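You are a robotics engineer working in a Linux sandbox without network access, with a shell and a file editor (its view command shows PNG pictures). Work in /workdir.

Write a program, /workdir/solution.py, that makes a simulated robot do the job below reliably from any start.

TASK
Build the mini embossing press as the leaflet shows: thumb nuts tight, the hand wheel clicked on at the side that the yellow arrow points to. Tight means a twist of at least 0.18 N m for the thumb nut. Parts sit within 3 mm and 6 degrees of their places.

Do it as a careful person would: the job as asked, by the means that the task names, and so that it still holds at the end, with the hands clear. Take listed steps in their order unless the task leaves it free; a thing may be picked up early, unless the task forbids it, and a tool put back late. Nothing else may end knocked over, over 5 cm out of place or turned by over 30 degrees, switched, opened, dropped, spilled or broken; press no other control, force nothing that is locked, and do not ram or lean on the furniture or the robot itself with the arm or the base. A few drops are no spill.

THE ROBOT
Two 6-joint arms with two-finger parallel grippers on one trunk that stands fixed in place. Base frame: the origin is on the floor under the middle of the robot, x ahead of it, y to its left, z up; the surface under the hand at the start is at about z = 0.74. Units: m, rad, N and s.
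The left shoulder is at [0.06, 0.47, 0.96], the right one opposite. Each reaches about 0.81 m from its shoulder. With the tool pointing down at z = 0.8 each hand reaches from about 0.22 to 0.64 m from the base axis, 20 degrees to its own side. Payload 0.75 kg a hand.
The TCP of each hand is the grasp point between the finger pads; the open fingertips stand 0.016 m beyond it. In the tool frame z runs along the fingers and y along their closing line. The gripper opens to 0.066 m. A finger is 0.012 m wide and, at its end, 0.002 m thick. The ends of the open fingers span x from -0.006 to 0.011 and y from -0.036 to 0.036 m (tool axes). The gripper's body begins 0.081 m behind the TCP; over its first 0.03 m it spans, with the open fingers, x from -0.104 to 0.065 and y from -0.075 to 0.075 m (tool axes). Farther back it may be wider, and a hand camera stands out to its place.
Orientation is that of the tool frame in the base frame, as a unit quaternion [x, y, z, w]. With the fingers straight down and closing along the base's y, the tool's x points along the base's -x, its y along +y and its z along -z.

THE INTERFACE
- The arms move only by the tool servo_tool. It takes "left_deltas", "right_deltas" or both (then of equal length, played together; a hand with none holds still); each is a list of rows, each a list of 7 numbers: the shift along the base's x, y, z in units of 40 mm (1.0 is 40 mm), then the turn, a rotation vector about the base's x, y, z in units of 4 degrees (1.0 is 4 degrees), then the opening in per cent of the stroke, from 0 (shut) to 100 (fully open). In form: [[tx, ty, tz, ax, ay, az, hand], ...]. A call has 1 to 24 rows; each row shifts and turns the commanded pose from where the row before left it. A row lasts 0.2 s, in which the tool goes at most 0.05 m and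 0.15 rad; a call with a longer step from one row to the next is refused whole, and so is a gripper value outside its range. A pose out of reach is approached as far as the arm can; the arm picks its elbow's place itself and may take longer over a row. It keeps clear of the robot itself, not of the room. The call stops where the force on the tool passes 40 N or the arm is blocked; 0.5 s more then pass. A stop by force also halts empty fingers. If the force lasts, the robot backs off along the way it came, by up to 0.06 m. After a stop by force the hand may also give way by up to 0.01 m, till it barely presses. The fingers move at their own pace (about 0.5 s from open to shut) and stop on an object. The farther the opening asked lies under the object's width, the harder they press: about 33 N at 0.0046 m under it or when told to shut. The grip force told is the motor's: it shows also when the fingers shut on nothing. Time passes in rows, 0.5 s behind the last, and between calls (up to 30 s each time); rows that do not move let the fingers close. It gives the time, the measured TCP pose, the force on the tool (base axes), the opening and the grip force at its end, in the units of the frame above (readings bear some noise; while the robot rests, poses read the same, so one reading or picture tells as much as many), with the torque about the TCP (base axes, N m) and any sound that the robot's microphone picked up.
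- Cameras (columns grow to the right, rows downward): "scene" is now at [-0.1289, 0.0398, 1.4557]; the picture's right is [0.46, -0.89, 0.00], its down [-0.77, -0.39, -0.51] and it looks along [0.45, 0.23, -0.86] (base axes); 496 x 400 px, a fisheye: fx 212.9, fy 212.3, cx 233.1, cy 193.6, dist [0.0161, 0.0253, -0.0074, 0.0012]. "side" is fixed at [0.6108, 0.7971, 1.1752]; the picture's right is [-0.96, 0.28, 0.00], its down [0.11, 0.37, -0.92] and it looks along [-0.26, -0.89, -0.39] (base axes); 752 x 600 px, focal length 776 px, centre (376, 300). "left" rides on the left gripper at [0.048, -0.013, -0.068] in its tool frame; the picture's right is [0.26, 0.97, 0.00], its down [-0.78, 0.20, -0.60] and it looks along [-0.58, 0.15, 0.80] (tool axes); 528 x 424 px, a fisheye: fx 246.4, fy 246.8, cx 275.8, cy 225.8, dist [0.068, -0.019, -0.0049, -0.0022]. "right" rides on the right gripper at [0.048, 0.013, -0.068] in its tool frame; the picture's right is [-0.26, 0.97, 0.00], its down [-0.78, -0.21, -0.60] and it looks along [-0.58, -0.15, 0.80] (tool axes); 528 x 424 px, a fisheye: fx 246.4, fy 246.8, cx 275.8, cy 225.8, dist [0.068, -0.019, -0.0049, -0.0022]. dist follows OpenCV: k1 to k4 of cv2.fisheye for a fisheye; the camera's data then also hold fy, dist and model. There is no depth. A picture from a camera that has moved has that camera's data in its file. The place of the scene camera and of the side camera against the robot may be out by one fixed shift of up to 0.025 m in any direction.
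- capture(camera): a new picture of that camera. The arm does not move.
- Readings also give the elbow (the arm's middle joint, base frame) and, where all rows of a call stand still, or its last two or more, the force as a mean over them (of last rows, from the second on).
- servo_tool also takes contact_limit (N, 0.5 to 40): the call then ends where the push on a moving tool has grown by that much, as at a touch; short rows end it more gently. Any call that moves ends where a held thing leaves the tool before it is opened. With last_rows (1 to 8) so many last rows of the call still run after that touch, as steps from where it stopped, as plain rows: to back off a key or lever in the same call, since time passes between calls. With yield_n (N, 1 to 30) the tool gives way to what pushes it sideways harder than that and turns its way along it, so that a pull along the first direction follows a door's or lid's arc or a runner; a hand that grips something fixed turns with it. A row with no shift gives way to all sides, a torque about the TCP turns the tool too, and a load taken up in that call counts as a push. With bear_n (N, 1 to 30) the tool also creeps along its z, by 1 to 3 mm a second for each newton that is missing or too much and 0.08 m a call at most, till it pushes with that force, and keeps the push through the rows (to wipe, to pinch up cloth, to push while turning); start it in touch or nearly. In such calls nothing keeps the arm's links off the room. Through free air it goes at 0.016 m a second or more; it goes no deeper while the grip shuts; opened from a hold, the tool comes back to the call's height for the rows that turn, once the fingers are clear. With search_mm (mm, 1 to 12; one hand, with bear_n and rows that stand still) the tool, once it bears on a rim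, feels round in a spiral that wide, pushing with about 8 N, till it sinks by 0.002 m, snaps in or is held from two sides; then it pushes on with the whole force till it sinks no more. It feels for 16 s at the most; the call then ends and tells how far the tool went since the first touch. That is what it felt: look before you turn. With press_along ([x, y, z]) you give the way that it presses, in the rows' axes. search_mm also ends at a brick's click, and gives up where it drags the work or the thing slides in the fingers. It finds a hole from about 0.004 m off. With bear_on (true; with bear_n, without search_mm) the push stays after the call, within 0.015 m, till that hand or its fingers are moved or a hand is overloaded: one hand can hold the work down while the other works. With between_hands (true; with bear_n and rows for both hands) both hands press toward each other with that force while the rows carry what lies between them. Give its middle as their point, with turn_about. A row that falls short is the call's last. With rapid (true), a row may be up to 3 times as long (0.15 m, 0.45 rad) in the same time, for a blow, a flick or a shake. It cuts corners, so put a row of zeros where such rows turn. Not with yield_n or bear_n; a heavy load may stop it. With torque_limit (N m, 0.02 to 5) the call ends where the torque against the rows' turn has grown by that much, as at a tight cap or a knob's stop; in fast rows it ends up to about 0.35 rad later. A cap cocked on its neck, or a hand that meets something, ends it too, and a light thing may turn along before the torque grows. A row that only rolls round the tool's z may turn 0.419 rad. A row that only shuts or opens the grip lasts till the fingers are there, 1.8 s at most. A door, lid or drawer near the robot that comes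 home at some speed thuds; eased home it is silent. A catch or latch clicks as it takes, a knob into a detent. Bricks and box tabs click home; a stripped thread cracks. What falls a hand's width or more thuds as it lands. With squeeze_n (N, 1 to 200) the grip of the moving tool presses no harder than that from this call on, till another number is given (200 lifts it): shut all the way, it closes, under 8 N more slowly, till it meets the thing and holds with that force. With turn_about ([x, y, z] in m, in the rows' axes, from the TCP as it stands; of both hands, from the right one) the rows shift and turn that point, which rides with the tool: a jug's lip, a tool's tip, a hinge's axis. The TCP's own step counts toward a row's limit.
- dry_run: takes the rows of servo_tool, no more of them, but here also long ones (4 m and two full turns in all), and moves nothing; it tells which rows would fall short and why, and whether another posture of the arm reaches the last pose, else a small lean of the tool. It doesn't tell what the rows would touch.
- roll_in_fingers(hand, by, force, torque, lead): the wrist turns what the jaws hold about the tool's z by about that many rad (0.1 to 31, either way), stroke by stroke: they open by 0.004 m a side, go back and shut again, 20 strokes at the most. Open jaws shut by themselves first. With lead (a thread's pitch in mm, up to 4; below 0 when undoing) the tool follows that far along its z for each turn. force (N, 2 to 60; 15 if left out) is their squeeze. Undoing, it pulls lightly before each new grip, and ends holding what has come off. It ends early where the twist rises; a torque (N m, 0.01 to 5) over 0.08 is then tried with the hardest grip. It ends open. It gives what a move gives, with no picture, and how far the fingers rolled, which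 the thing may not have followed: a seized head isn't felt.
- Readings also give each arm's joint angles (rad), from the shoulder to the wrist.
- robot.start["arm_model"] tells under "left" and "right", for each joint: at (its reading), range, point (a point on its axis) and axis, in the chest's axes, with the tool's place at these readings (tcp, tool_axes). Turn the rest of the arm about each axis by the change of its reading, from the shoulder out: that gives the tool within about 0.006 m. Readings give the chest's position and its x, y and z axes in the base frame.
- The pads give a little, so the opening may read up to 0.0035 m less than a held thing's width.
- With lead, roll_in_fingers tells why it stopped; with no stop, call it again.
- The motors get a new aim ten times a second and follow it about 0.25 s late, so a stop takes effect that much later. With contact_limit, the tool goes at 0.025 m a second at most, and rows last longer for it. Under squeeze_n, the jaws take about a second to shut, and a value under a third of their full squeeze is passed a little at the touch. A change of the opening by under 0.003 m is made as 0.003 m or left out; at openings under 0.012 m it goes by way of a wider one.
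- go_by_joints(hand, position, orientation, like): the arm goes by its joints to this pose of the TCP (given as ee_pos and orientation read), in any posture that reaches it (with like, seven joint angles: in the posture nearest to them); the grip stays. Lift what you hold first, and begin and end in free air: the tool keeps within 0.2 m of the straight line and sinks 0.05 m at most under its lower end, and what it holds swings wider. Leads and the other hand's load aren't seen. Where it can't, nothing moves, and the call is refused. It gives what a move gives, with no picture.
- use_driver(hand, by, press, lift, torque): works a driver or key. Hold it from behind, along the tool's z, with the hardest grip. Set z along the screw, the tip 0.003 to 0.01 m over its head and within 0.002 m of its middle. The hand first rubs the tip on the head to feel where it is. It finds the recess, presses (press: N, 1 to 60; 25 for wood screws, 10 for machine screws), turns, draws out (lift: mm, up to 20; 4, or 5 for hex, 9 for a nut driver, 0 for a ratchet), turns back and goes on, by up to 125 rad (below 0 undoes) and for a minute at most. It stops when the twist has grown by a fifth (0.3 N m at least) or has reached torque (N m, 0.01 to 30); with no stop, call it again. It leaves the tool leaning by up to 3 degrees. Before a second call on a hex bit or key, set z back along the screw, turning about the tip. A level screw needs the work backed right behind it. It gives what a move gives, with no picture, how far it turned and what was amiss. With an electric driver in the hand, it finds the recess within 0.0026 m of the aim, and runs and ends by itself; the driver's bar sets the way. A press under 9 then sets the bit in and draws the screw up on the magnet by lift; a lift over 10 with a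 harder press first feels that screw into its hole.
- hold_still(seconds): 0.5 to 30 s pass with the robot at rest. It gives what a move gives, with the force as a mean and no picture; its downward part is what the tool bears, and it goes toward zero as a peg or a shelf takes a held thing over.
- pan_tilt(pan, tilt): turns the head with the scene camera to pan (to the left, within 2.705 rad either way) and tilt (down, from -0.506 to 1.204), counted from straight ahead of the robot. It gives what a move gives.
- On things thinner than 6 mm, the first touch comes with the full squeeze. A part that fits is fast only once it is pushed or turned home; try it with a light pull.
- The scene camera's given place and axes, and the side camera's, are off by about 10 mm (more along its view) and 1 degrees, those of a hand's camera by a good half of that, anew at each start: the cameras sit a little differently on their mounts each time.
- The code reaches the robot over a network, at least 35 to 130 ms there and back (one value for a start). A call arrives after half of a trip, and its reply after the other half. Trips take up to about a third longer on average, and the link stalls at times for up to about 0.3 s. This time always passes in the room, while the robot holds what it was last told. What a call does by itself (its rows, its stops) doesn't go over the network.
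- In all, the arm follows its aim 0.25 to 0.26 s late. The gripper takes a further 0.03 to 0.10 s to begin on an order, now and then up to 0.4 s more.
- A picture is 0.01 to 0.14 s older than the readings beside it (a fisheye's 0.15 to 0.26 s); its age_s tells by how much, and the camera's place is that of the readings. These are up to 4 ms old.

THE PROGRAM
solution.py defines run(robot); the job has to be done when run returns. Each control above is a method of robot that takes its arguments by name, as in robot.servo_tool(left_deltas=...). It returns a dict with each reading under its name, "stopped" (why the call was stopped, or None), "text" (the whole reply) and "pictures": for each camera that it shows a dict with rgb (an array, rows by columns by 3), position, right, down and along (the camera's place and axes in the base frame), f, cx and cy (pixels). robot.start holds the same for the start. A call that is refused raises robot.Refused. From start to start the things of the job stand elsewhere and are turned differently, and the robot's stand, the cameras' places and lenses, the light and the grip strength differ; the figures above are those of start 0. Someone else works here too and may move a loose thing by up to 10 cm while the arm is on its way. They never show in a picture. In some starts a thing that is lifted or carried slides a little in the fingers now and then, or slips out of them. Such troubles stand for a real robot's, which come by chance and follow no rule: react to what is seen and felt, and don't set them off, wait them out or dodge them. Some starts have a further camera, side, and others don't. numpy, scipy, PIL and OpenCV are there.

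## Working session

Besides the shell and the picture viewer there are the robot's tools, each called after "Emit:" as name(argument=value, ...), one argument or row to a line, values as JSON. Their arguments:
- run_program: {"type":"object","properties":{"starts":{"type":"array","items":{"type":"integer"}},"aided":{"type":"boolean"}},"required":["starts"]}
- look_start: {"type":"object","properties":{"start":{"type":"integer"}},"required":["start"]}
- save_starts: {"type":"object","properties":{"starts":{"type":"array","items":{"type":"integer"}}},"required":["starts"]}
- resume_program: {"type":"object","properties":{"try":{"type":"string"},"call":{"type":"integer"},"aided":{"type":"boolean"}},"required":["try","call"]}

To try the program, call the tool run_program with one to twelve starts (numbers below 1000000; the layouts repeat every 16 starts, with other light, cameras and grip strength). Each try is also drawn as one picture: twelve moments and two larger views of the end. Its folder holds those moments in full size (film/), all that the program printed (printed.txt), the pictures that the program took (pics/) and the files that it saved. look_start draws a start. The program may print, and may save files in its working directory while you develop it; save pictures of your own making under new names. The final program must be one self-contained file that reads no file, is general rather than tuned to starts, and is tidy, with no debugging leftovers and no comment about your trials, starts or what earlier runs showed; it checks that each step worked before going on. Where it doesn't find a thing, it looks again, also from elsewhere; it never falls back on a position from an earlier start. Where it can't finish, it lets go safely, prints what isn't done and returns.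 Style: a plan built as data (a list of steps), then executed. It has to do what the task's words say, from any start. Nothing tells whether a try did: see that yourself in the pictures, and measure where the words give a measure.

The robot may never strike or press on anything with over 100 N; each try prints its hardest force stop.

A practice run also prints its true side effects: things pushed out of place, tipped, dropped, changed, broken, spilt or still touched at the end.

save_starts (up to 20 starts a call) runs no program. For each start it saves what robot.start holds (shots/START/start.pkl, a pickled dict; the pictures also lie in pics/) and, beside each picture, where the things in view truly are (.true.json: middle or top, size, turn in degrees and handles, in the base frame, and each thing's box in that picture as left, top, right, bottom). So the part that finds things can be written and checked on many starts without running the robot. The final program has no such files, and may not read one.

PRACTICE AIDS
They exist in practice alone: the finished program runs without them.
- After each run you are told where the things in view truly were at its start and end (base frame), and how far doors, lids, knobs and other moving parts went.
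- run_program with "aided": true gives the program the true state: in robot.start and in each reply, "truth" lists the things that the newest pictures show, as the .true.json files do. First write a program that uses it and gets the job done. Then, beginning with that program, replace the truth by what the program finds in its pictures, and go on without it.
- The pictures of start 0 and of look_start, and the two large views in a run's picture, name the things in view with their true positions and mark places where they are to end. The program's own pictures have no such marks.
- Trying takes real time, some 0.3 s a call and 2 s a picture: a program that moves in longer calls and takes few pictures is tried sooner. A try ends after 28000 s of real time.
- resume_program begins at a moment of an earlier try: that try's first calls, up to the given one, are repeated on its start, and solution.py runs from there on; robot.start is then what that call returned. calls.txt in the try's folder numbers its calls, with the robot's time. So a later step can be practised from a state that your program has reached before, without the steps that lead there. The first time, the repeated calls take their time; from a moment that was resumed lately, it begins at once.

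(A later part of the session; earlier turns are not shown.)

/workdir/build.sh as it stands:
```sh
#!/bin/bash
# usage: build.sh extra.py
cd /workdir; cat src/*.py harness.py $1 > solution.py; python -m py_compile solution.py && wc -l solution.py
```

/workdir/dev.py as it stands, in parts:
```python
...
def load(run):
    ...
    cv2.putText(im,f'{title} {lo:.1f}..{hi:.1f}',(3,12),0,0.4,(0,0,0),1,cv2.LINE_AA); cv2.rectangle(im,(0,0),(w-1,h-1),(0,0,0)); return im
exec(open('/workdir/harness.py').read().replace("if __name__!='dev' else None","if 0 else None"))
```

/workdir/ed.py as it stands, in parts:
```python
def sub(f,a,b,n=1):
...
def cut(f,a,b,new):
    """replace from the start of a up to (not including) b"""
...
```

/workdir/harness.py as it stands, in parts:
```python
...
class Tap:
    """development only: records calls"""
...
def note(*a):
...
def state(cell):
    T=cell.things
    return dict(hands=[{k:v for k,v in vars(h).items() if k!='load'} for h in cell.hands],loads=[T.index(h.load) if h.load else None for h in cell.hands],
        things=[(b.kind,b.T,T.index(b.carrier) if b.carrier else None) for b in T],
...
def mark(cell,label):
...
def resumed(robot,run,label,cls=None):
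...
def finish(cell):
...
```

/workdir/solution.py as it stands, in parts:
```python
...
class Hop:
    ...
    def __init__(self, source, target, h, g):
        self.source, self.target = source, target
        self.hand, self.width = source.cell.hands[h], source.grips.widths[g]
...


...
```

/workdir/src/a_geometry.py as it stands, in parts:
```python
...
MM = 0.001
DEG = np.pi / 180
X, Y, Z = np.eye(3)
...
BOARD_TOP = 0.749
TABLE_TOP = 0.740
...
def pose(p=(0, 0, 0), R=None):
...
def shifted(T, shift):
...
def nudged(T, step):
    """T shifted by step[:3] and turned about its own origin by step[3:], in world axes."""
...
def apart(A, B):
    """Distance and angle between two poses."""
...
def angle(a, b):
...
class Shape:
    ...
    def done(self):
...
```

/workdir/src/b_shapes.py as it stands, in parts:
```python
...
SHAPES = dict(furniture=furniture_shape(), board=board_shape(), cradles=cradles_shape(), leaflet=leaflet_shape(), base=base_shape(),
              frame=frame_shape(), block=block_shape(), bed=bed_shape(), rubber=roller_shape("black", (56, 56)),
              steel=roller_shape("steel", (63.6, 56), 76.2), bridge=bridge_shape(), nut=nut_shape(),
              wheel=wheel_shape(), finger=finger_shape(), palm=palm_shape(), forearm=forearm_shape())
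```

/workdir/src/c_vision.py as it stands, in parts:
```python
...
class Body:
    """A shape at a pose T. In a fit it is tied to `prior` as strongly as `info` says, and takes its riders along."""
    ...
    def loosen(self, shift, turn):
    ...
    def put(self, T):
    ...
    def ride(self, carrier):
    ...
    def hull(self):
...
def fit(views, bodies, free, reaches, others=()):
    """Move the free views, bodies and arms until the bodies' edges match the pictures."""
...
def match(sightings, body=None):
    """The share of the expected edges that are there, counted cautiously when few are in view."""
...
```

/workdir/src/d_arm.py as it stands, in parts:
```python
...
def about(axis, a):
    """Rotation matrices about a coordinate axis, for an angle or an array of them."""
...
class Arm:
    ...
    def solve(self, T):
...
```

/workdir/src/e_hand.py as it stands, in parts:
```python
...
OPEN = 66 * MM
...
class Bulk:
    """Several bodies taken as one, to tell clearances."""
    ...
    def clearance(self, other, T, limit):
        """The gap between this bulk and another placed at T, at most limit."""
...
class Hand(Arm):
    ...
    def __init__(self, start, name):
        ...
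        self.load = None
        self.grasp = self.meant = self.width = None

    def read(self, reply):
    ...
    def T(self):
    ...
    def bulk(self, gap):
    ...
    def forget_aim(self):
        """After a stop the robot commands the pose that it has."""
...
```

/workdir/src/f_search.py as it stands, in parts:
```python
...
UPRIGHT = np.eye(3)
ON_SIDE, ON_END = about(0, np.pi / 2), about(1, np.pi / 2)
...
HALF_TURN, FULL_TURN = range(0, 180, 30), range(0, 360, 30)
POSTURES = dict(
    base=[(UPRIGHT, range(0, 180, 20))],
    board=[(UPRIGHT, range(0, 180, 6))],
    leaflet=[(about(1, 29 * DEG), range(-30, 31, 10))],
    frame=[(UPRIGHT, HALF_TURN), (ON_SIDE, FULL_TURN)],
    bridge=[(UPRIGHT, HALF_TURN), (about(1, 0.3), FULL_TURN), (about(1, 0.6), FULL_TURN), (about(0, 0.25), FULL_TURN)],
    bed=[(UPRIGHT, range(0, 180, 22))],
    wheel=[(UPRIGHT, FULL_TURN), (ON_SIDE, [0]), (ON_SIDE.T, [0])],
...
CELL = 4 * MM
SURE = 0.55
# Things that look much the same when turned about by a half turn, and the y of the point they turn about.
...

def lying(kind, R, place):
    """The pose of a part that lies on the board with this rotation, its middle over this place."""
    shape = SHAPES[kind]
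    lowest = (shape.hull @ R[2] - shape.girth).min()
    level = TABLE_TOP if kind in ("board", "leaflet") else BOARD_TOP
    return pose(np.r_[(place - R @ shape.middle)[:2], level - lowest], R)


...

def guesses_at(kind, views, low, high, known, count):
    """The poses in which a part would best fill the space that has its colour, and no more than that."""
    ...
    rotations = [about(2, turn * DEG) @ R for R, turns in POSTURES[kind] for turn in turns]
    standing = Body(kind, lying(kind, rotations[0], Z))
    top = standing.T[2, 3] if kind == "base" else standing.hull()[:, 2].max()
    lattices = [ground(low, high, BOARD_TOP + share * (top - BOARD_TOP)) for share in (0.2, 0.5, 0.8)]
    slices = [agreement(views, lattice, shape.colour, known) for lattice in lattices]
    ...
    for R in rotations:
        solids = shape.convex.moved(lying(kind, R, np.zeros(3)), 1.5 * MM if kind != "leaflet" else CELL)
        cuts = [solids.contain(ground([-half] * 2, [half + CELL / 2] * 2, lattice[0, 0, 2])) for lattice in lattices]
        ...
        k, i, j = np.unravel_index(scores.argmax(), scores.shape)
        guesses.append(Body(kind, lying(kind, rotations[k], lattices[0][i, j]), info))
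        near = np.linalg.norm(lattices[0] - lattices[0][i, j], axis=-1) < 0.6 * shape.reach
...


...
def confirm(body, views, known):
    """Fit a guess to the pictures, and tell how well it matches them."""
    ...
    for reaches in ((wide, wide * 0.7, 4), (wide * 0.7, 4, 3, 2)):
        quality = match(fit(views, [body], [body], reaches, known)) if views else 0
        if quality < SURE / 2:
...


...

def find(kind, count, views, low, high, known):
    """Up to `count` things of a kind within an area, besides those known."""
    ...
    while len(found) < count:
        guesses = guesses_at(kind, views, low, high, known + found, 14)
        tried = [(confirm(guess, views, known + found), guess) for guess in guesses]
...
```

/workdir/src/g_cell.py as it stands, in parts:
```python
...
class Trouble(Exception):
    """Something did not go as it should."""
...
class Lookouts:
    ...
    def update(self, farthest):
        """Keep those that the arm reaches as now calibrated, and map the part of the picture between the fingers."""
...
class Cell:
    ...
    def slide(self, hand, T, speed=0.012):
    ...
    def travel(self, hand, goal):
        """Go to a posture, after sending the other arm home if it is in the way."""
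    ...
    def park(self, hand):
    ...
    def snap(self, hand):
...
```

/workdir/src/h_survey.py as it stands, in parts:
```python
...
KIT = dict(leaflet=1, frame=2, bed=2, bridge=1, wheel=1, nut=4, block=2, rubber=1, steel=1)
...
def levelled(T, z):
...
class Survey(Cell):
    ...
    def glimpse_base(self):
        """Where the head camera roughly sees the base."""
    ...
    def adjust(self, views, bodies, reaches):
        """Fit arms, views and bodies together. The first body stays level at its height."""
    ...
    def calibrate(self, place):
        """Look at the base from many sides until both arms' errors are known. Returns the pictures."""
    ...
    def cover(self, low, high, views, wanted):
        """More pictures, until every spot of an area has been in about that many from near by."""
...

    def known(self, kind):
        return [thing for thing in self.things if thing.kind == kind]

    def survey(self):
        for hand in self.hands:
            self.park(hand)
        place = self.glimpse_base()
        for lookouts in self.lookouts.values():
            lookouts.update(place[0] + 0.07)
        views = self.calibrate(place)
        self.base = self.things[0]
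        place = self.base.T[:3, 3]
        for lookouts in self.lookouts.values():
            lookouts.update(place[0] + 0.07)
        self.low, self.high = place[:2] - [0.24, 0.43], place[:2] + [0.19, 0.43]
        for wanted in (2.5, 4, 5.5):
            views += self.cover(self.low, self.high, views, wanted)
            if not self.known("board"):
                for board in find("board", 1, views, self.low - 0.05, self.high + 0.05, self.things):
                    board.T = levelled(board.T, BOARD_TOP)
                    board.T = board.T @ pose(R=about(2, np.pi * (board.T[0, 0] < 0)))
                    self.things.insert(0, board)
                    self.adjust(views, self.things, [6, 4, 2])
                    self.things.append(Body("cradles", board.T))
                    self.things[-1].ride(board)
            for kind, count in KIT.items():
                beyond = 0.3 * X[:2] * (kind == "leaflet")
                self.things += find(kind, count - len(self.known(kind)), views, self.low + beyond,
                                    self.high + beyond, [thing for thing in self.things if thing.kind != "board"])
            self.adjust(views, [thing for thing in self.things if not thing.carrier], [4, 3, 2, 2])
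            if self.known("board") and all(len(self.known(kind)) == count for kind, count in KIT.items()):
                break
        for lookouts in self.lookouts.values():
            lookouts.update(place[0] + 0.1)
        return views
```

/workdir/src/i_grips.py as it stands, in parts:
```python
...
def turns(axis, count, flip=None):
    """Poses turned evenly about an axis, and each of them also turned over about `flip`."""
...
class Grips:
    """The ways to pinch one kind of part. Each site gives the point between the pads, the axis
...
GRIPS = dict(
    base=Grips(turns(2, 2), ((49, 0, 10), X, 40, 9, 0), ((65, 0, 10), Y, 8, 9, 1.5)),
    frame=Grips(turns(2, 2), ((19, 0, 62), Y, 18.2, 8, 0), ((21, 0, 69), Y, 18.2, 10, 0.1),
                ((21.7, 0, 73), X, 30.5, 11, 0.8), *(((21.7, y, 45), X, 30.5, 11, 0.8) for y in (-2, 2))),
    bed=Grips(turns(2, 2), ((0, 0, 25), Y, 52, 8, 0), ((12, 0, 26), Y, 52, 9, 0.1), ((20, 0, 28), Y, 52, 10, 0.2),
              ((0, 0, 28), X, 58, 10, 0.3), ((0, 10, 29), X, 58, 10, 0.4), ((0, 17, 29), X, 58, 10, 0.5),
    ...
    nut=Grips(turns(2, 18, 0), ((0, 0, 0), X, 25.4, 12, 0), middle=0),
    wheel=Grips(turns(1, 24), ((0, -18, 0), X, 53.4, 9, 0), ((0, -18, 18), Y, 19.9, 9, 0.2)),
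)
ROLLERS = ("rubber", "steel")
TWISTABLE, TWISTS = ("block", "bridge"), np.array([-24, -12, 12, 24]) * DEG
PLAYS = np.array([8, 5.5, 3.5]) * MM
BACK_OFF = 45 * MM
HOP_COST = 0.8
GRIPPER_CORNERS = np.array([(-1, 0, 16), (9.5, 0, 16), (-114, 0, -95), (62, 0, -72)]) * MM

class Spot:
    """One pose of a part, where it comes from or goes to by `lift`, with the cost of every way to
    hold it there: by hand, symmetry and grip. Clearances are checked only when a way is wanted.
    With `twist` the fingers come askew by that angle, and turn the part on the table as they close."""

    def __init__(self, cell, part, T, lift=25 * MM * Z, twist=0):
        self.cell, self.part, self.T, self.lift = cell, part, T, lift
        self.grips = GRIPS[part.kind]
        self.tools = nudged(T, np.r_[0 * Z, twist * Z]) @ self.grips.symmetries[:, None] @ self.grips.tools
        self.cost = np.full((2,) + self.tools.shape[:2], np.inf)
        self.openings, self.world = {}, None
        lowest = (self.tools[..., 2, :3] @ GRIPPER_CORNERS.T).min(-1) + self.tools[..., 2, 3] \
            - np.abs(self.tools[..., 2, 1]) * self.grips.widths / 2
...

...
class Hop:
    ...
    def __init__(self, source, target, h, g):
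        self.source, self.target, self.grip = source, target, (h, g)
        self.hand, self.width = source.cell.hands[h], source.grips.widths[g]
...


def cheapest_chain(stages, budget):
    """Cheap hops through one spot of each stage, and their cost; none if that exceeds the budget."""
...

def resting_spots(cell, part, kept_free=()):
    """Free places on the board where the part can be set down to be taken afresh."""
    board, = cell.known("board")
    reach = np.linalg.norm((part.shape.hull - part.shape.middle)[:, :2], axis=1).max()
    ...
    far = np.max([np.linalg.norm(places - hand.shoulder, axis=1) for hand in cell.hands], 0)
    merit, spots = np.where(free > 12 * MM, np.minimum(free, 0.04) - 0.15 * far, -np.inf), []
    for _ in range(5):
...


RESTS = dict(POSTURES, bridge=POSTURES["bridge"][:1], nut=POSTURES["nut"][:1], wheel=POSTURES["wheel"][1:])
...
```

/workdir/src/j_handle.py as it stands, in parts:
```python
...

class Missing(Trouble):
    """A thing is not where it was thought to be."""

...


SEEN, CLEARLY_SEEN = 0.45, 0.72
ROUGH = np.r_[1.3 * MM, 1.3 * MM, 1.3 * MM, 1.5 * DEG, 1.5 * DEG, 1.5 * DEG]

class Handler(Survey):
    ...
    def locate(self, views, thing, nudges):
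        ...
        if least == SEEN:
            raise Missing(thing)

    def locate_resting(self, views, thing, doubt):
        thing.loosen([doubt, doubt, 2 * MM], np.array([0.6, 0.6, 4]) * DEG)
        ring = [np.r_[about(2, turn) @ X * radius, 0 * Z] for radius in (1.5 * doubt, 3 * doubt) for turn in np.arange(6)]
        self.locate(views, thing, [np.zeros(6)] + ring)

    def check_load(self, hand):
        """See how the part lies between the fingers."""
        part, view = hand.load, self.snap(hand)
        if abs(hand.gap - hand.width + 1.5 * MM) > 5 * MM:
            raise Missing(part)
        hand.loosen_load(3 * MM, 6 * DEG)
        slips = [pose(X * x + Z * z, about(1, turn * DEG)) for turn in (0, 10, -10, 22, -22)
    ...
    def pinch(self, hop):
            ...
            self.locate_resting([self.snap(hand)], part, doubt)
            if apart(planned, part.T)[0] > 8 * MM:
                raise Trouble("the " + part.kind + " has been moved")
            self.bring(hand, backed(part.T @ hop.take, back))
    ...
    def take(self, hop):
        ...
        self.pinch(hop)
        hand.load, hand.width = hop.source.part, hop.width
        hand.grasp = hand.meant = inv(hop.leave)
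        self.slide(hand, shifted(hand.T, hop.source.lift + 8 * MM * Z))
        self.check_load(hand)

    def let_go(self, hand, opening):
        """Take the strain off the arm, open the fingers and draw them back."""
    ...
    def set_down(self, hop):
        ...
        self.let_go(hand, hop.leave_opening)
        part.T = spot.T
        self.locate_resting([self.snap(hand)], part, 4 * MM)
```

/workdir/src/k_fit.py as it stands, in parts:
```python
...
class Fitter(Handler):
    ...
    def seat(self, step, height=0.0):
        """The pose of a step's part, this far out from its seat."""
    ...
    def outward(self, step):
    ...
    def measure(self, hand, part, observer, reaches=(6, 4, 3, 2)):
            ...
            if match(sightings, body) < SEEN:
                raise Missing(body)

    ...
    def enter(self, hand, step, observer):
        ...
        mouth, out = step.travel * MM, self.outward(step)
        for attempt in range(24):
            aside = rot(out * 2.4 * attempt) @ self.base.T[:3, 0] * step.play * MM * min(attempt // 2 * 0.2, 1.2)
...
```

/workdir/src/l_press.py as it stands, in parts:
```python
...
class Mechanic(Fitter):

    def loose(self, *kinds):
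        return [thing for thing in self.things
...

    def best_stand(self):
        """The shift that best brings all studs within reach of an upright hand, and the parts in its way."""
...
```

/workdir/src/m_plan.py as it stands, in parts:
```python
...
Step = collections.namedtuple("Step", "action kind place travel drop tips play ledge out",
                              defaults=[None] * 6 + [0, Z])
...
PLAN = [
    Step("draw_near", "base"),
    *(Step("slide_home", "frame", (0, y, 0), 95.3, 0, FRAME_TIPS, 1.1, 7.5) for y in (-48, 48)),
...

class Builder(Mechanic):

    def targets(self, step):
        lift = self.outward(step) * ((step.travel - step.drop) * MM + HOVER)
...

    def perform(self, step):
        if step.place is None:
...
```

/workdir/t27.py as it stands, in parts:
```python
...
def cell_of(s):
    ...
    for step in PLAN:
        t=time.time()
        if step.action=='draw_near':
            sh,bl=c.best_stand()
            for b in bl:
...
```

```bash
cd /workdir && cat > t45.py <<'E'
from t27 import *
for s in (3,6):
  c=cell_of(s); sh,bl=c.best_stand(); c.base.put(shifted(c.base.T,sh))
  for b in bl: c.things.remove(b)
  for step in PLAN[1:6]:
    b=c.loose(step.kind)[0]; b.T=c.seat(step); b.ride(c.base)
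  print('leaflet',[l.T[:3,3] for l in c.known('leaflet')])
  for b in c.loose('block')[:2 if s==3 else 1]:
   print(b.T[:3,3]*1000,b.hull()[:,2].min())
   for tw in (0,-12,12,-24,24):
    sp=Spot(c,b,b.T,twist=tw*DEG); o=[]
    for h in (0,1):
        n=np.isfinite(sp.cost[h]).sum()
        for k in range(min(n,1)):
            s_,g=np.unravel_index(sp.cost[h].argmin(),sp.cost[h].shape); T=sp.tools[s_,g]; hand=c.hands[h]; w=sp.grips.widths[g]+7*MM
            o.append((h,int(n),tl(T),int(g//120),round(float(sp.cost[h,s_,g]),2),[(x.kind,round(float(Bulk([x]).clearance(hand.bulk(w),T,.008)*1e3),1)) for x in c.things+[c.furniture] if Bulk([x]).clearance(hand.bulk(w),T,.008)<.008]))
    print('  ',tw,o)
E
OMP_NUM_THREADS=1 python t45.py
```

```text
leaflet []
[633.17 -41.81 749.23] 0.738708254292342
   0 []
   -12 [(1, 12, 51, 2, 1.33, [('board', -1.2), ('block', 1.7), ('furniture', 1.0)])]
   12 []
   -24 [(1, 12, 45, 2, 1.6, [('board', -4.2), ('block', 0.5), ('bridge', -6.2), ('furniture', -0.4)])]
   24 []
[589.28 280.74 748.73] 0.7366262970376499
   0 [(0, 172, 16, 0, 0.06, [('board', 2.6), ('block', 3.1), ('furniture', -0.3)])]
   -12 [(0, 212, 16, 0, 0.49, [('board', 2.8), ('block', 1.8), ('furniture', 0.1)])]
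   12 [(0, 80, 16, 0, 0.48, [('board', 1.9), ('block', 1.8), ('furniture', -0.3)])]
   -24 [(0, 226, 16, 0, 0.92, [('board', 5.0), ('block', 0.8), ('furniture', 0.1)])]
   24 [(0, 183, 16, 0, 0.89, [('board', 1.4), ('block', 0.6), ('furniture', -0.3)])]
leaflet []
[627.1   41.91 752.99] 0.7401931151344829
   0 []
   -12 []
   12 []
   -24 [(0, 32, 50, 0, 1.6, [('board', 0.4), ('block', 0.2), ('furniture', 2.5)])]
   24 []
```

```bash
cd /workdir && python - <<'E'
from ed import *
# ---- grips: stance, lump
cut('i_grips.py','class Spot','        self.cost = np.full','''class Spot:
    """One pose of a part, where it comes from or goes to by `lift`, with the cost of every way to
    hold it there: by hand, symmetry and grip. Clearances are checked only when a way is wanted.
    With `twist` the fingers come askew by that angle, and turn the part on the table as they close.
    With `anyhow` they take it like a ball, whichever of its edges they meet."""

    def __init__(self, cell, part, T, lift=25 * MM * Z, twist=0, anyhow=False):
        self.cell, self.part, self.T, self.lift, self.anyhow = cell, part, T, lift, anyhow
        self.grips = GRIPS["ball" if anyhow else part.kind]
        stance = pose(T[:3, 3]) if anyhow else nudged(T, np.r_[0 * Z, twist * Z])
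        self.tools = stance @ self.grips.symmetries[:, None] @ self.grips.tools
''')
sub('i_grips.py','''    wheel=Grips(''','''    ball=Grips(turns(2, 36), ((0, 0, 1), X, 32, 13, 0), ((0, 0, 3), X, 32, 15, 0.5)),
    wheel=Grips(''')
sub('i_grips.py','TWISTABLE, TWISTS = ("block", "bridge"), np.array([-24, -12, 12, 24]) * DEG\n','')
sub('i_grips.py','''def resting_spots(cell, part, kept_free=()):
    """Free places on the board where the part can be set down to be taken afresh."""
''','''def free_places(cell, part, kept_free=()):
    """Places on the board where the part can be set down to be taken afresh."""
''')
cut('i_grips.py','    merit, spots = ',None,'''    merit, chosen = np.where(free > 12 * MM, np.minimum(free, 0.04) - 0.15 * far, -np.inf), []
    while len(chosen) < 5 and np.isfinite(merit.max()):
        chosen.append(places[merit.argmax()])
        merit[np.linalg.norm(places - chosen[-1], axis=1) < 0.08] = -np.inf
    return chosen


def resting_spots(cell, part, kept_free=()):
    return [Spot(cell, part, lying(part.kind, about(2, turn * DEG) @ R, place))
            for place in free_places(cell, part, kept_free) for R, angles in RESTS[part.kind] for turn in angles]


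def plan_hops(cell, targets):
    """How best to bring a part to one of these spots: straight there, or by way of one or two rests.
    A block that no good grip reaches is first brought nearer anyhow."""
    best, cost = None, 9.0
    ends, rests = {}, {}
    for spot in targets:
        ends.setdefault(spot.part, []).append(spot)
    for stops, part in itertools.product(range(3), ends):
        if cost > stops * (HOP_COST + 0.4) + 0.6:
            if stops and part not in rests:
                rests[part] = resting_spots(cell, part)
            if not stops or rests[part]:
                twists = np.arange(-24, 25, 12) * DEG if part.kind == "bridge" else [0]
                sources = [Spot(cell, part, part.T, twist=twist) for twist in twists]
                chain, cost = cheapest_chain([sources] + [rests.get(part)] * stops + [ends[part]], cost)
                best = chain or best
    for part in ends:
        if part.kind == "block" and cost > 4 and np.linalg.norm(part.T[:2, 3] - cell.known("board")[0].T[:2, 3], np.inf) > 0.14:
            nearer = [Spot(cell, part, lying("block", part.T[:3, :3], place), anyhow=True) for place in free_places(cell, part)]
            chain, extra = cheapest_chain([[Spot(cell, part, part.T, anyhow=True)], nearer], cost - 2.5)
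            best, cost = chain or best, extra + 2.5
    return best, cost
''')
sub('i_grips.py','ROLLERS = ("rubber", "steel")\n','''RESTS = dict(POSTURES, frame=POSTURES["frame"][:2], bed=POSTURES["bed"][:2], bridge=POSTURES["bridge"][:1],
             nut=POSTURES["nut"][:1], wheel=POSTURES["wheel"][1:])
ROLLERS = ("rubber", "steel")
''')
sub('i_grips.py',"self.source, self.target, self.grip = source, target, (h, g)","self.source, self.target = source, target")
# ---- search: levels, riders, fallen postures
sub('f_search.py','''    frame=[(UPRIGHT, HALF_TURN), (ON_SIDE, FULL_TURN)],''','''    frame=[(UPRIGHT, HALF_TURN), (ON_SIDE, FULL_TURN), (ON_END, FULL_TURN)],''')
sub('f_search.py','''    bed=[(UPRIGHT, range(0, 180, 22))],''','''    bed=[(UPRIGHT, range(0, 180, 22)), (ON_SIDE, HALF_TURN), (ON_END, HALF_TURN)],''')
sub('f_search.py','''def lying(kind, R, place):
    """The pose of a part that lies on the board with this rotation, its middle over this place."""
    shape = SHAPES[kind]
    lowest = (shape.hull @ R[2] - shape.girth).min()
    level = TABLE_TOP if kind in ("board", "leaflet") else BOARD_TOP
''','''def lying(kind, R, place, level=BOARD_TOP):
    """The pose of a part that lies at a level with this rotation, its middle over this place."""
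    shape = SHAPES[kind]
    lowest = (shape.hull @ R[2] - shape.girth).min()
    level = TABLE_TOP if kind in ("board", "leaflet") else level
''')
sub('f_search.py','def guesses_at(kind, views, low, high, known, count):','def guesses_at(kind, views, low, high, known, count, level=BOARD_TOP):')
sub('f_search.py','lying(kind, rotations[0], Z))','lying(kind, rotations[0], Z, level))')
sub('f_search.py','BOARD_TOP + share * (top - BOARD_TOP))','level + share * (top - level))')
sub('f_search.py','lying(kind, R, np.zeros(3))','lying(kind, R, np.zeros(3), level)')
sub('f_search.py','lattices[0][i, j]), info))','lattices[0][i, j], level), info))')
sub('f_search.py','quality = match(fit(views, [body], [body], reaches, known)) if views else 0','quality = match(fit(views, [body] + body.riders, [body], reaches, known + body.riders)) if views else 0')
sub('f_search.py','def find(kind, count, views, low, high, known):','def find(kind, count, views, low, high, known, level=BOARD_TOP):')
sub('f_search.py','known + found, 14)','known + found, 14, level)')
# ---- survey
cut('h_survey.py','    def known(self',None,'''    def known(self, kind):
        return [thing for thing in self.things if thing.kind == kind]

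    def loose(self, *kinds):
        return [thing for thing in self.things
                if thing.kind in (kinds or KIT) and thing.kind != "leaflet" and not thing.carrier]

    def besides(self, *bodies):
        """The things that may hide others."""
        return [thing for thing in self.things if thing.kind != "board" and thing not in bodies]

    def lacking(self):
        return {kind: count - len(self.known(kind)) for kind, count in KIT.items() if len(self.known(kind)) < count}

    def find_lacking(self, views, low, high, level=BOARD_TOP):
        for kind, count in self.lacking().items():
            beyond = 0.3 * X[:2] * (kind == "leaflet")
            self.things += find(kind, count, views, low + beyond, high + beyond, self.besides(), level)

    def find_board(self, views):
        for board in find("board", 1, views, self.low - 0.05, self.high + 0.05, self.things):
            board.T = levelled(board.T, BOARD_TOP)
            board.T = board.T @ pose(R=about(2, np.pi * (board.T[0, 0] < 0)))
            self.things.insert(0, board)
            self.adjust(views, self.things, [6, 4, 2])
            self.things.append(Body("cradles", board.T))
            self.things[-1].ride(board)

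    def survey(self, step):
        """Calibrate the arms and find all the parts."""
        for hand in self.hands:
            self.park(hand)
        place = self.glimpse_base()
        for lookouts in self.lookouts.values():
            lookouts.update(place[0] + 0.07)
        views = self.calibrate(place)
        self.base = self.things[0]
        place = self.base.T[:3, 3]
        for lookouts in self.lookouts.values():
            lookouts.update(place[0] + 0.07)
        self.low, self.high = place[:2] - [0.24, 0.43], place[:2] + [0.19, 0.43]
        for wanted in (2.5, 4, 5.5):
            views += self.cover(self.low, self.high, views, wanted)
            if not self.known("board"):
                self.find_board(views)
            self.find_lacking(views, self.low, self.high)
            self.adjust(views, [thing for thing in self.things if not thing.carrier], [4, 3, 2, 2])
            if self.known("board") and not self.lacking():
                break
        if not self.known("board"):
            raise Trouble("the board is not in sight")
        for lookouts in self.lookouts.values():
            lookouts.update(place[0] + 0.1)

    def find_press(self, views):
        """Find the press again, with all that it carries, wherever it has got to."""
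        base, others = self.base, self.besides(self.base, *self.base.riders)
        before = base.T
        guesses = [levelled(guess.T @ pose(R=about(2, turn)), before[2, 3]) for turn in (0, np.pi)
                   for guess in guesses_at("base", views, before[:2, 3] - 0.2, before[:2, 3] + 0.2, others, 12)]
        best, least = before, 0
        for T in [before] + [T for T in guesses if apart(T, before)[1] < 1.2]:
            base.put(T)
            quality = confirm(base.loosen(20 * MM, [0.02, 0.02, 0.3]), views, others)
            if quality > least:
                best, least = base.T, quality
            if quality > CLEARLY_SEEN:
                break
        base.put(best if least > SEEN else before)

    def take_stock(self, seats=()):
        """Look over the table again, and find afresh whatever is no longer where it was.
        A part that has gone may also have fallen into one of these seats, or on the press."""
        views = self.cover(self.low, self.high, [], 3)
        self.find_press(views)
        for part in self.loose():
            if confirm(part.loosen(4 * MM, 0.15), views, self.besides(part)) < SURE:
                self.things.remove(part)
        note("  lacking", self.lacking())
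        for wanted in (4.5, 6, 7.5):
            for kind, place in seats:
                part = Body(kind, self.base.T @ place).loosen(3 * MM, 0.05)
                if kind in self.lacking() and confirm(part, views, self.besides()) > SURE:
                    self.things.append(part)
            self.find_lacking(views, self.low - 0.06, self.high + 0.06)
            for height in (0, 36 * MM, 90 * MM):
                place = self.base.T[:3, 3]
                self.find_lacking(views, place[:2] - 0.11, place[:2] + 0.11, place[2] + height)
            note("  lacking", self.lacking(), len(views))
            if set(self.lacking()) <= {"leaflet"}:
                break
            views += self.cover(self.low - 0.04, self.high + 0.04, views, wanted)
''')
cut('l_press.py','    def loose(self','    def best_stand','')
sub('j_handle.py','SEEN, CLEARLY_SEEN = 0.45, 0.72\n','')
sub('f_search.py','SURE = 0.55','SEEN, SURE, CLEARLY_SEEN = 0.45, 0.55, 0.72')
# ---- handling
cut('j_handle.py','class Missing','ROUGH =','')
sub('j_handle.py','raise Missing(thing)','raise Trouble("the " + thing.kind + " is not where it should be")')
sub('k_fit.py','raise Missing(body)','raise Trouble("the " + body.kind + " is not where it should be")')
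sub('j_handle.py','''        thing.loosen([doubt, doubt, 2 * MM], np.array([0.6, 0.6, 4]) * DEG)
''','''        thing.loosen([doubt, doubt, 2 * MM], np.array([0.7, 0.7, 4]) * MM / thing.shape.reach)
''')
cut('j_handle.py','        part, view = hand.load','        hand.loosen_load','''        part, anyhow = hand.load, hand.hop.source.anyhow
        if abs(hand.gap - hand.hop.width + 1.5 * MM) > (13 if anyhow else 5) * MM:
            raise Trouble("the " + part.kind + " is not properly in the hand")
        if anyhow:
            return
        view = self.snap(hand)
''')
sub('j_handle.py','''            if apart(planned, part.T)[0] > 8 * MM:
''','''            if np.greater(apart(planned, part.T), (8 * MM, 10 * DEG)).any():
''')
sub('j_handle.py','''        hand.load, hand.width = hop.source.part, hop.width
''','''        hand.load, hand.hop, hand.way_out = hop.source.part, hop, None
''')
sub('e_hand.py','self.grasp = self.meant = self.width = None','self.grasp = self.meant = self.hop = self.way_out = None')
cut('j_handle.py','        part.T = spot.T',None,'''        part.T = spot.T
        if spot.anyhow:
            return self.take_stock()
        self.locate_resting([self.snap(hand)], part, 4 * MM)

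    def put_back(self, hand):
        """Free a hand after a mishap: what it still holds goes back to where it was taken from."""
        hand.forget_aim()
        if hand.load and hand.gap > 5 * MM:
            part, hop = hand.load, hand.hop
            try:
                if hand.way_out is not None:
                    self.slide(hand, shifted(hand.T, hand.way_out * (hand.way_out @ (hand.clear_at - hand.T[:3, 3]))), 4 * MM)
                origin = hop.source.T @ hop.take
                self.travel(hand, hand.solve(shifted(origin, hop.source.lift)))
                self.slide(hand, shifted(origin, 3 * MM * Z), 4 * MM)
            finally:
                self.let_go(hand, hop.take_opening)
                part.T = hop.source.T
        elif hand.load:
            hand.load.T, hand.load = hand.hop.source.T, None
        elif hand.opening < hand.gap:
            self.let_go(hand, min(hand.gap + 12 * MM, OPEN))
''')
sub('k_fit.py','''        self.check_load(hand)
        tools =''','''        hand.way_out, hand.clear_at = self.outward(step), hand.T[:3, 3]
        self.check_load(hand)
        tools =''')
sub('e_hand.py','self.hop = self.way_out = None','self.hop = self.way_out = self.clear_at = None')
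sub('m_plan.py','''    Step("draw_near", "base"),''','''    Step("survey", "kit"),
    Step("draw_near", "base"),''')
cut('m_plan.py','    def perform',None,'''    def attempt(self, step):
        if step.place is None:
            return getattr(self, step.action)(step)
        for _ in range(5):
            hops, cost = plan_hops(self, self.targets(step))
            note("STEP", step.kind, step.place, [hop.hand.name + str(round(angle(hop.target.T[:3, :3] @ hop.leave[:3, 2], -Z) / DEG)) for hop in hops or []], round(cost, 2), round(self.robot.t), len(self.robot.log))
            if not hops:
                break
            self.take(hops[0])
            if hops[0].target.lift is not REST_LIFT:
                return getattr(self, step.action)(hops[0], step)
            self.set_down(hops[0])
        raise Trouble("no way to bring the " + step.kind + " to its place")

    def perform(self, step):
        """Do one step. After a mishap, free the hands, look over the table and try again."""
        for tries_left in range(TRIES, -1, -1):
            try:
                return self.attempt(step)
            except Trouble as trouble:
                note("TROUBLE", trouble, len(self.robot.log), traceback.format_exc().replace("\\n", " ").split("in attempt")[-1][-600:])
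                if not tries_left:
                    raise
            for hand in self.hands:
                self.put_back(hand)
            if step.action != "survey":
                self.take_stock()
''')
sub('m_plan.py','\n\nclass Builder','TRIES = 2\n\n\nclass Builder')
sub('i_grips.py','lift=25 * MM * Z, twist','lift=REST_LIFT, twist')
sub('i_grips.py','HOP_COST = 0.8','REST_LIFT = 25 * MM * Z\nHOP_COST = 0.8')
E
cat > x4.py <<'E'
RESUME=None
def run(robot):
    cell=resumed(robot,*RESUME) if RESUME else Builder(Tap(robot)); done=[]
    try:
        for n,step in enumerate(PLAN):
            if RESUME and n<RESUME[1]: continue
            if n: mark(cell,n)
            cell.perform(step)
            done.append(step.kind[:2])
    except Exception: print(traceback.format_exc()[-100:]); note(traceback.format_exc())
    print(*done); finish(cell)
E
python - <<'E'
s=open('/workdir/harness.py').read()
s=s.replace("if k!='load'}","if k not in ('load','hop')}")
open('/workdir/harness.py','w').write(s)
s=open('/workdir/t27.py').read()
s=s.replace("        t=time.time()\n","        t=time.time()\n        if step.action=='survey': continue\n")
open('/workdir/t27.py','w').write(s)
E
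(OMP_NUM_THREADS=1 python t27.py 3 > o1.txt 2>&1 & OMP_NUM_THREADS=1 python t27.py 6 5 > o2.txt 2>&1 ; wait); cat o1.txt o2.txt
```

```text
3 [ 0.38 -0.09] clear nut l3>6 1.4|clear nut r8>12 1.2|DRAW[-104  -16]r0>0 1.4 [4s]|fra:l18>18+r18>18 1.3|fra:l30>30 0.3|rub:l13>32 1.1 [11s]|bed:r6>5 0.3|bed:l28>30 0.7|blo:l12>12 2.7 [19s]|blo:r48>48 4.5|ste:r1>0 0.0|bri:r0>6 0.6|nut:r3>0 0.5|nut:r3>0 0.6|nut:r0>0 0.6|nut:l6>6+r0>0 2.6|whe:r1>0 0.2
6 [ 0.38 -0.  ] clear nut l2>0 1.4|clear nut r13>12 1.4|DRAW[-104  -32]l0>0 1.7 [5s]|fra:l30>30 0.4|fra:l6>6 0.2|rub:l5>0 0.2|bed:r14>5 2.1 [13s]|bed:l6>18 0.4|blo:l23>24 1.2|blo:l48>48 4.0|ste:r7>11 0.1|bri:r7>6 0.7|nut:r0>0 0.5|nut:r4>0 1.3|nut:l3>0 0.4|nut:l0>0 0.5|whe:r6>5 0.2
5 [0.43 0.11] clear nut l3>6 2.8|clear nut l20>18 3.3|DRAW[-104   32]l0>0 1.7 [75s]|fra:l12>12 0.2|fra:l6>6 0.2|rub:l3>0 0.1|bed:l1>0 0.5|bed:r32>30+l18>18 3.0 [8s]|blo:l1>0 0.9|blo:l44>42+l24>24 3.1|ste:r18>43 0.9|bri:r53>53 2.7|nut:l0>0 0.5|nut:l0>0 0.8|nut:r14>12+l0>0 2.6|nut:r37>36+l0>0 2.8|whe:r12>19 0.3
```

```bash
cd /workdir && sed -i 's/^TRIES = 2/TRIES = 1/' src/m_plan.py && sed -i 's/for attempt in range(24)/for attempt in range(14)/' src/k_fit.py && ./build.sh x4.py && python -m pyflakes solution.py 2>/dev/null | head
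```

```text
2256 solution.py
```

Emit:
run_program(
  starts=[0,11,15,6],
)

```text
start 0: the program ran to its end; ended at 196 s after 71 calls; force stops 0; side effects: none; picture: runs/016_start0/film.png
truly, at the start (base frame, m): side frame middle [0.535, 0.155, 0.788], turned -90.0 degrees; bearing block middle [0.461, 0.317, 0.761], turned 95.0 degrees; feed bed middle [0.622, 0.309, 0.764], turned 84.0 degrees; side frame middle [0.535, 0.213, 0.788], turned -90.0 degrees; bearing block middle [0.6, 0.108, 0.761], turned -11.0 degrees; feed bed middle [0.581, -0.26, 0.766], turned -155.0 degrees; rubber roller middle [0.349, 0.225, 0.765], turned 4.0 degrees; steel roller middle [0.349, -0.165, 0.765], turned 4.0 degrees; top bridge middle [0.551, -0.118, 0.774], turned -155.0 degrees; thumb nut middle [0.292, 0.07, 0.756], turned -156.0 degrees; thumb nut middle [0.306, -0.012, 0.756], turned -18.0 degrees; thumb nut middle [0.435, -0.095, 0.756], turned -90.0 degrees; thumb nut middle [0.443, -0.148, 0.756], turned -143.0 degrees; hand wheel middle [0.425, -0.239, 0.775], turned 15.0 degrees; grey project board middle [0.45, 0.03, 0.753], turned -90.0 degrees; press base middle [0.485, 0.03, 0.805], turned -90.0 degrees
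truly, at the end (base frame, m): side frame middle [0.535, 0.155, 0.788], turned -90.0 degrees; bearing block middle [0.461, 0.317, 0.761], turned 95.0 degrees; feed bed middle [0.622, 0.309, 0.764], turned 84.0 degrees; side frame middle [0.535, 0.213, 0.788], turned -90.0 degrees; bearing block middle [0.6, 0.108, 0.761], turned -11.0 degrees; feed bed middle [0.581, -0.26, 0.766], turned -155.0 degrees; rubber roller middle [0.349, 0.225, 0.765], turned 4.0 degrees; steel roller middle [0.349, -0.165, 0.765], turned 4.0 degrees; top bridge middle [0.551, -0.118, 0.774], turned -155.0 degrees; thumb nut middle [0.292, 0.07, 0.756], turned -156.0 degrees; thumb nut middle [0.314, -0.094, 0.756], turned -115.0 degrees; thumb nut middle [0.435, -0.095, 0.756], turned -90.0 degrees; thumb nut middle [0.443, -0.148, 0.756], turned -143.0 degrees; hand wheel middle [0.425, -0.239, 0.775], turned 15.0 degrees; grey project board middle [0.45, 0.03, 0.753], turned -90.0 degrees; press base middle [0.485, 0.03, 0.805], turned -90.0 degrees
near
    self.take(hops[0])
              ~~~~^^^
TypeError: 'NoneType' object is not subscriptable

ki

start 11: the program ran to its end; ended at 928 s after 446 calls; force stops 0; side effects: none; picture: runs/016_start11/film.png
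truly, at the start (base frame, m): side frame middle [0.485, 0.005, 0.788], turned -90.0 degrees; bearing block middle [0.342, 0.09, 0.761], turned 109.0 degrees; feed bed middle [0.417, 0.202, 0.766], turned 26.0 degrees; side frame middle [0.485, 0.063, 0.788], turned -90.0 degrees; bearing block middle [0.491, 0.206, 0.761], turned -161.0 degrees; feed bed middle [0.536, -0.412, 0.766], turned -49.0 degrees; rubber roller middle [0.299, 0.075, 0.765], turned 4.0 degrees; steel roller middle [0.299, -0.315, 0.765], turned 4.0 degrees; top bridge middle [0.485, -0.28, 0.774], turned -90.0 degrees; thumb nut middle [0.296, -0.064, 0.756], turned 51.0 degrees; thumb nut middle [0.279, -0.206, 0.756], turned -75.0 degrees; thumb nut middle [0.36, -0.282, 0.756], turned -166.0 degrees; thumb nut middle [0.418, -0.326, 0.756], turned 79.0 degrees; hand wheel middle [0.375, -0.389, 0.775], turned 14.0 degrees; press base middle [0.435, -0.12, 0.805], turned -90.0 degrees; grey project board middle [0.4, -0.12, 0.753], turned -90.0 degrees
truly, at the end (base frame, m): side frame middle [0.421, -0.174, 0.804], turned -91.0 degrees; bearing block middle [0.421, -0.174, 0.803], turned 90.0 degrees; feed bed middle [0.373, -0.126, 0.782], turned -90.0 degrees; side frame middle [0.423, -0.078, 0.804], turned -91.0 degrees; bearing block middle [0.423, -0.078, 0.803], turned -91.0 degrees; feed bed middle [0.472, -0.126, 0.782], turned 89.0 degrees; rubber roller middle [0.422, -0.127, 0.785], turned -1.0 degrees; steel roller middle [0.422, -0.136, 0.823], turned 4.0 degrees; top bridge middle [0.422, -0.126, 0.852], turned 89.0 degrees; thumb nut middle [0.296, -0.064, 0.756], turned 51.0 degrees; thumb nut middle [0.279, -0.206, 0.756], turned -75.0 degrees; thumb nut middle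 [0.36, -0.282, 0.756], turned -166.0 degrees; thumb nut middle [0.395, -0.174, 0.866], turned 27.0 degrees; hand wheel middle [0.375, -0.389, 0.776], turned -2.0 degrees; press base middle [0.422, -0.126, 0.805], turned -91.0 degrees; grey project board middle [0.4, -0.12, 0.753], turned -90.0 degrees
es not have enough dimensions (has 0, gufunc core with signature (n?,k),(k,m?)->(n?,m?) requires 1)

ki ba fr fr ru be be bl bl st br

start 15: the program ran to its end; ended at 1076 s after 506 calls; force stops 0; side effects: mp nut3 is still touched; picture: runs/016_start15/film.png
truly, at the start (base frame, m): side frame middle [0.535, 0.005, 0.788], turned -90.0 degrees; bearing block middle [0.416, 0.175, 0.761], turned 20.0 degrees; feed bed middle [0.514, 0.125, 0.766], turned 28.0 degrees; side frame middle [0.535, 0.063, 0.788], turned -90.0 degrees; bearing block middle [0.41, -0.239, 0.761], turned 174.0 degrees; feed bed middle [0.483, -0.478, 0.763], turned -133.0 degrees; rubber roller middle [0.349, 0.075, 0.765], turned 4.0 degrees; steel roller middle [0.349, -0.316, 0.765], turned 4.0 degrees; top bridge middle [0.608, -0.281, 0.767], turned -116.0 degrees; thumb nut middle [0.319, -0.101, 0.756], turned -123.0 degrees; thumb nut middle [0.276, -0.153, 0.752], turned -89.0 degrees; thumb nut middle [0.451, -0.264, 0.756], turned 88.0 degrees; thumb nut middle [0.455, -0.329, 0.756], turned -49.0 degrees; hand wheel middle [0.425, -0.389, 0.775], turned 14.0 degrees; press base middle [0.485, -0.12, 0.805], turned -90.0 degrees; grey project board middle [0.45, -0.12, 0.753], turned -90.0 degrees
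truly, at the end (base frame, m): side frame middle [0.453, -0.173, 0.804], turned -85.0 degrees; bearing block middle [0.444, -0.078, 0.803], turned 95.0 degrees; feed bed middle [0.4, -0.129, 0.782], turned 95.0 degrees; side frame middle [0.444, -0.078, 0.804], turned 95.0 degrees; bearing block middle [0.452, -0.173, 0.805], turned 95.0 degrees; feed bed middle [0.497, -0.121, 0.782], turned 95.0 degrees; rubber roller middle [0.448, -0.126, 0.785], turned 6.0 degrees; steel roller middle [0.45, -0.135, 0.823], turned -91.0 degrees; top bridge middle [0.448, -0.125, 0.852], turned -85.0 degrees; thumb nut middle [0.319, -0.101, 0.756], turned -123.0 degrees; thumb nut middle [0.276, -0.153, 0.752], turned -89.0 degrees; thumb nut middle [0.451, -0.264, 0.756], turned 88.0 degrees; thumb nut middle [0.426, -0.175, 0.865], turned -151.0 degrees; hand wheel middle [0.425, -0.389, 0.776], turned -31.0 degrees; press base middle [0.449, -0.125, 0.805], turned -85.0 degrees; grey project board middle [0.45, -0.12, 0.753], turned -90.0 degrees
es not have enough dimensions (has 0, gufunc core with signature (n?,k),(k,m?)->(n?,m?) requires 1)

ki ba fr fr ru be be bl bl st br

start 6: the program ran to its end; ended at 174 s after 56 calls; force stops 0; side effects: none; picture: runs/016_start6/film.png
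truly, at the start (base frame, m): side frame middle [0.535, 0.155, 0.788], turned -90.0 degrees; bearing block middle [0.627, 0.043, 0.753], turned 98.0 degrees; feed bed middle [0.625, 0.263, 0.764], turned -89.0 degrees; side frame middle [0.535, 0.213, 0.788], turned -90.0 degrees; bearing block middle [0.468, 0.323, 0.761], turned -103.0 degrees; feed bed middle [0.547, -0.324, 0.763], turned -126.0 degrees; rubber roller middle [0.349, 0.225, 0.765], turned 4.0 degrees; steel roller middle [0.349, -0.166, 0.765], turned 4.0 degrees; top bridge middle [0.544, -0.201, 0.771], turned -178.0 degrees; thumb nut middle [0.297, 0.12, 0.756], turned 70.0 degrees; thumb nut middle [0.313, 0.01, 0.756], turned -32.0 degrees; thumb nut middle [0.459, -0.084, 0.756], turned -173.0 degrees; thumb nut middle [0.405, -0.134, 0.756], turned 139.0 degrees; hand wheel middle [0.425, -0.239, 0.775], turned 15.0 degrees; grey project board middle [0.45, 0.03, 0.753], turned -90.0 degrees; press base middle [0.485, 0.03, 0.805], turned -90.0 degrees
truly, at the end (base frame, m): side frame middle [0.535, 0.155, 0.788], turned -90.0 degrees; bearing block middle [0.627, 0.043, 0.753], turned 98.0 degrees; feed bed middle [0.625, 0.263, 0.764], turned -89.0 degrees; side frame middle [0.535, 0.213, 0.788], turned -90.0 degrees; bearing block middle [0.468, 0.323, 0.761], turned -103.0 degrees; feed bed middle [0.547, -0.324, 0.763], turned -126.0 degrees; rubber roller middle [0.349, 0.225, 0.765], turned 4.0 degrees; steel roller middle [0.349, -0.166, 0.765], turned 4.0 degrees; top bridge middle [0.544, -0.201, 0.771], turned -178.0 degrees; thumb nut middle [0.297, 0.12, 0.756], turned 70.0 degrees; thumb nut middle [0.313, 0.01, 0.756], turned -32.0 degrees; thumb nut middle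 [0.459, -0.084, 0.756], turned -173.0 degrees; thumb nut middle [0.405, -0.134, 0.756], turned 139.0 degrees; hand wheel middle [0.425, -0.239, 0.775], turned 15.0 degrees; grey project board middle [0.45, 0.03, 0.753], turned -90.0 degrees; press base middle [0.485, 0.03, 0.805], turned -90.0 degrees
es not have enough dimensions (has 0, gufunc core with signature (n?,k),(k,m?)->(n?,m?) requires 1)

ki
```

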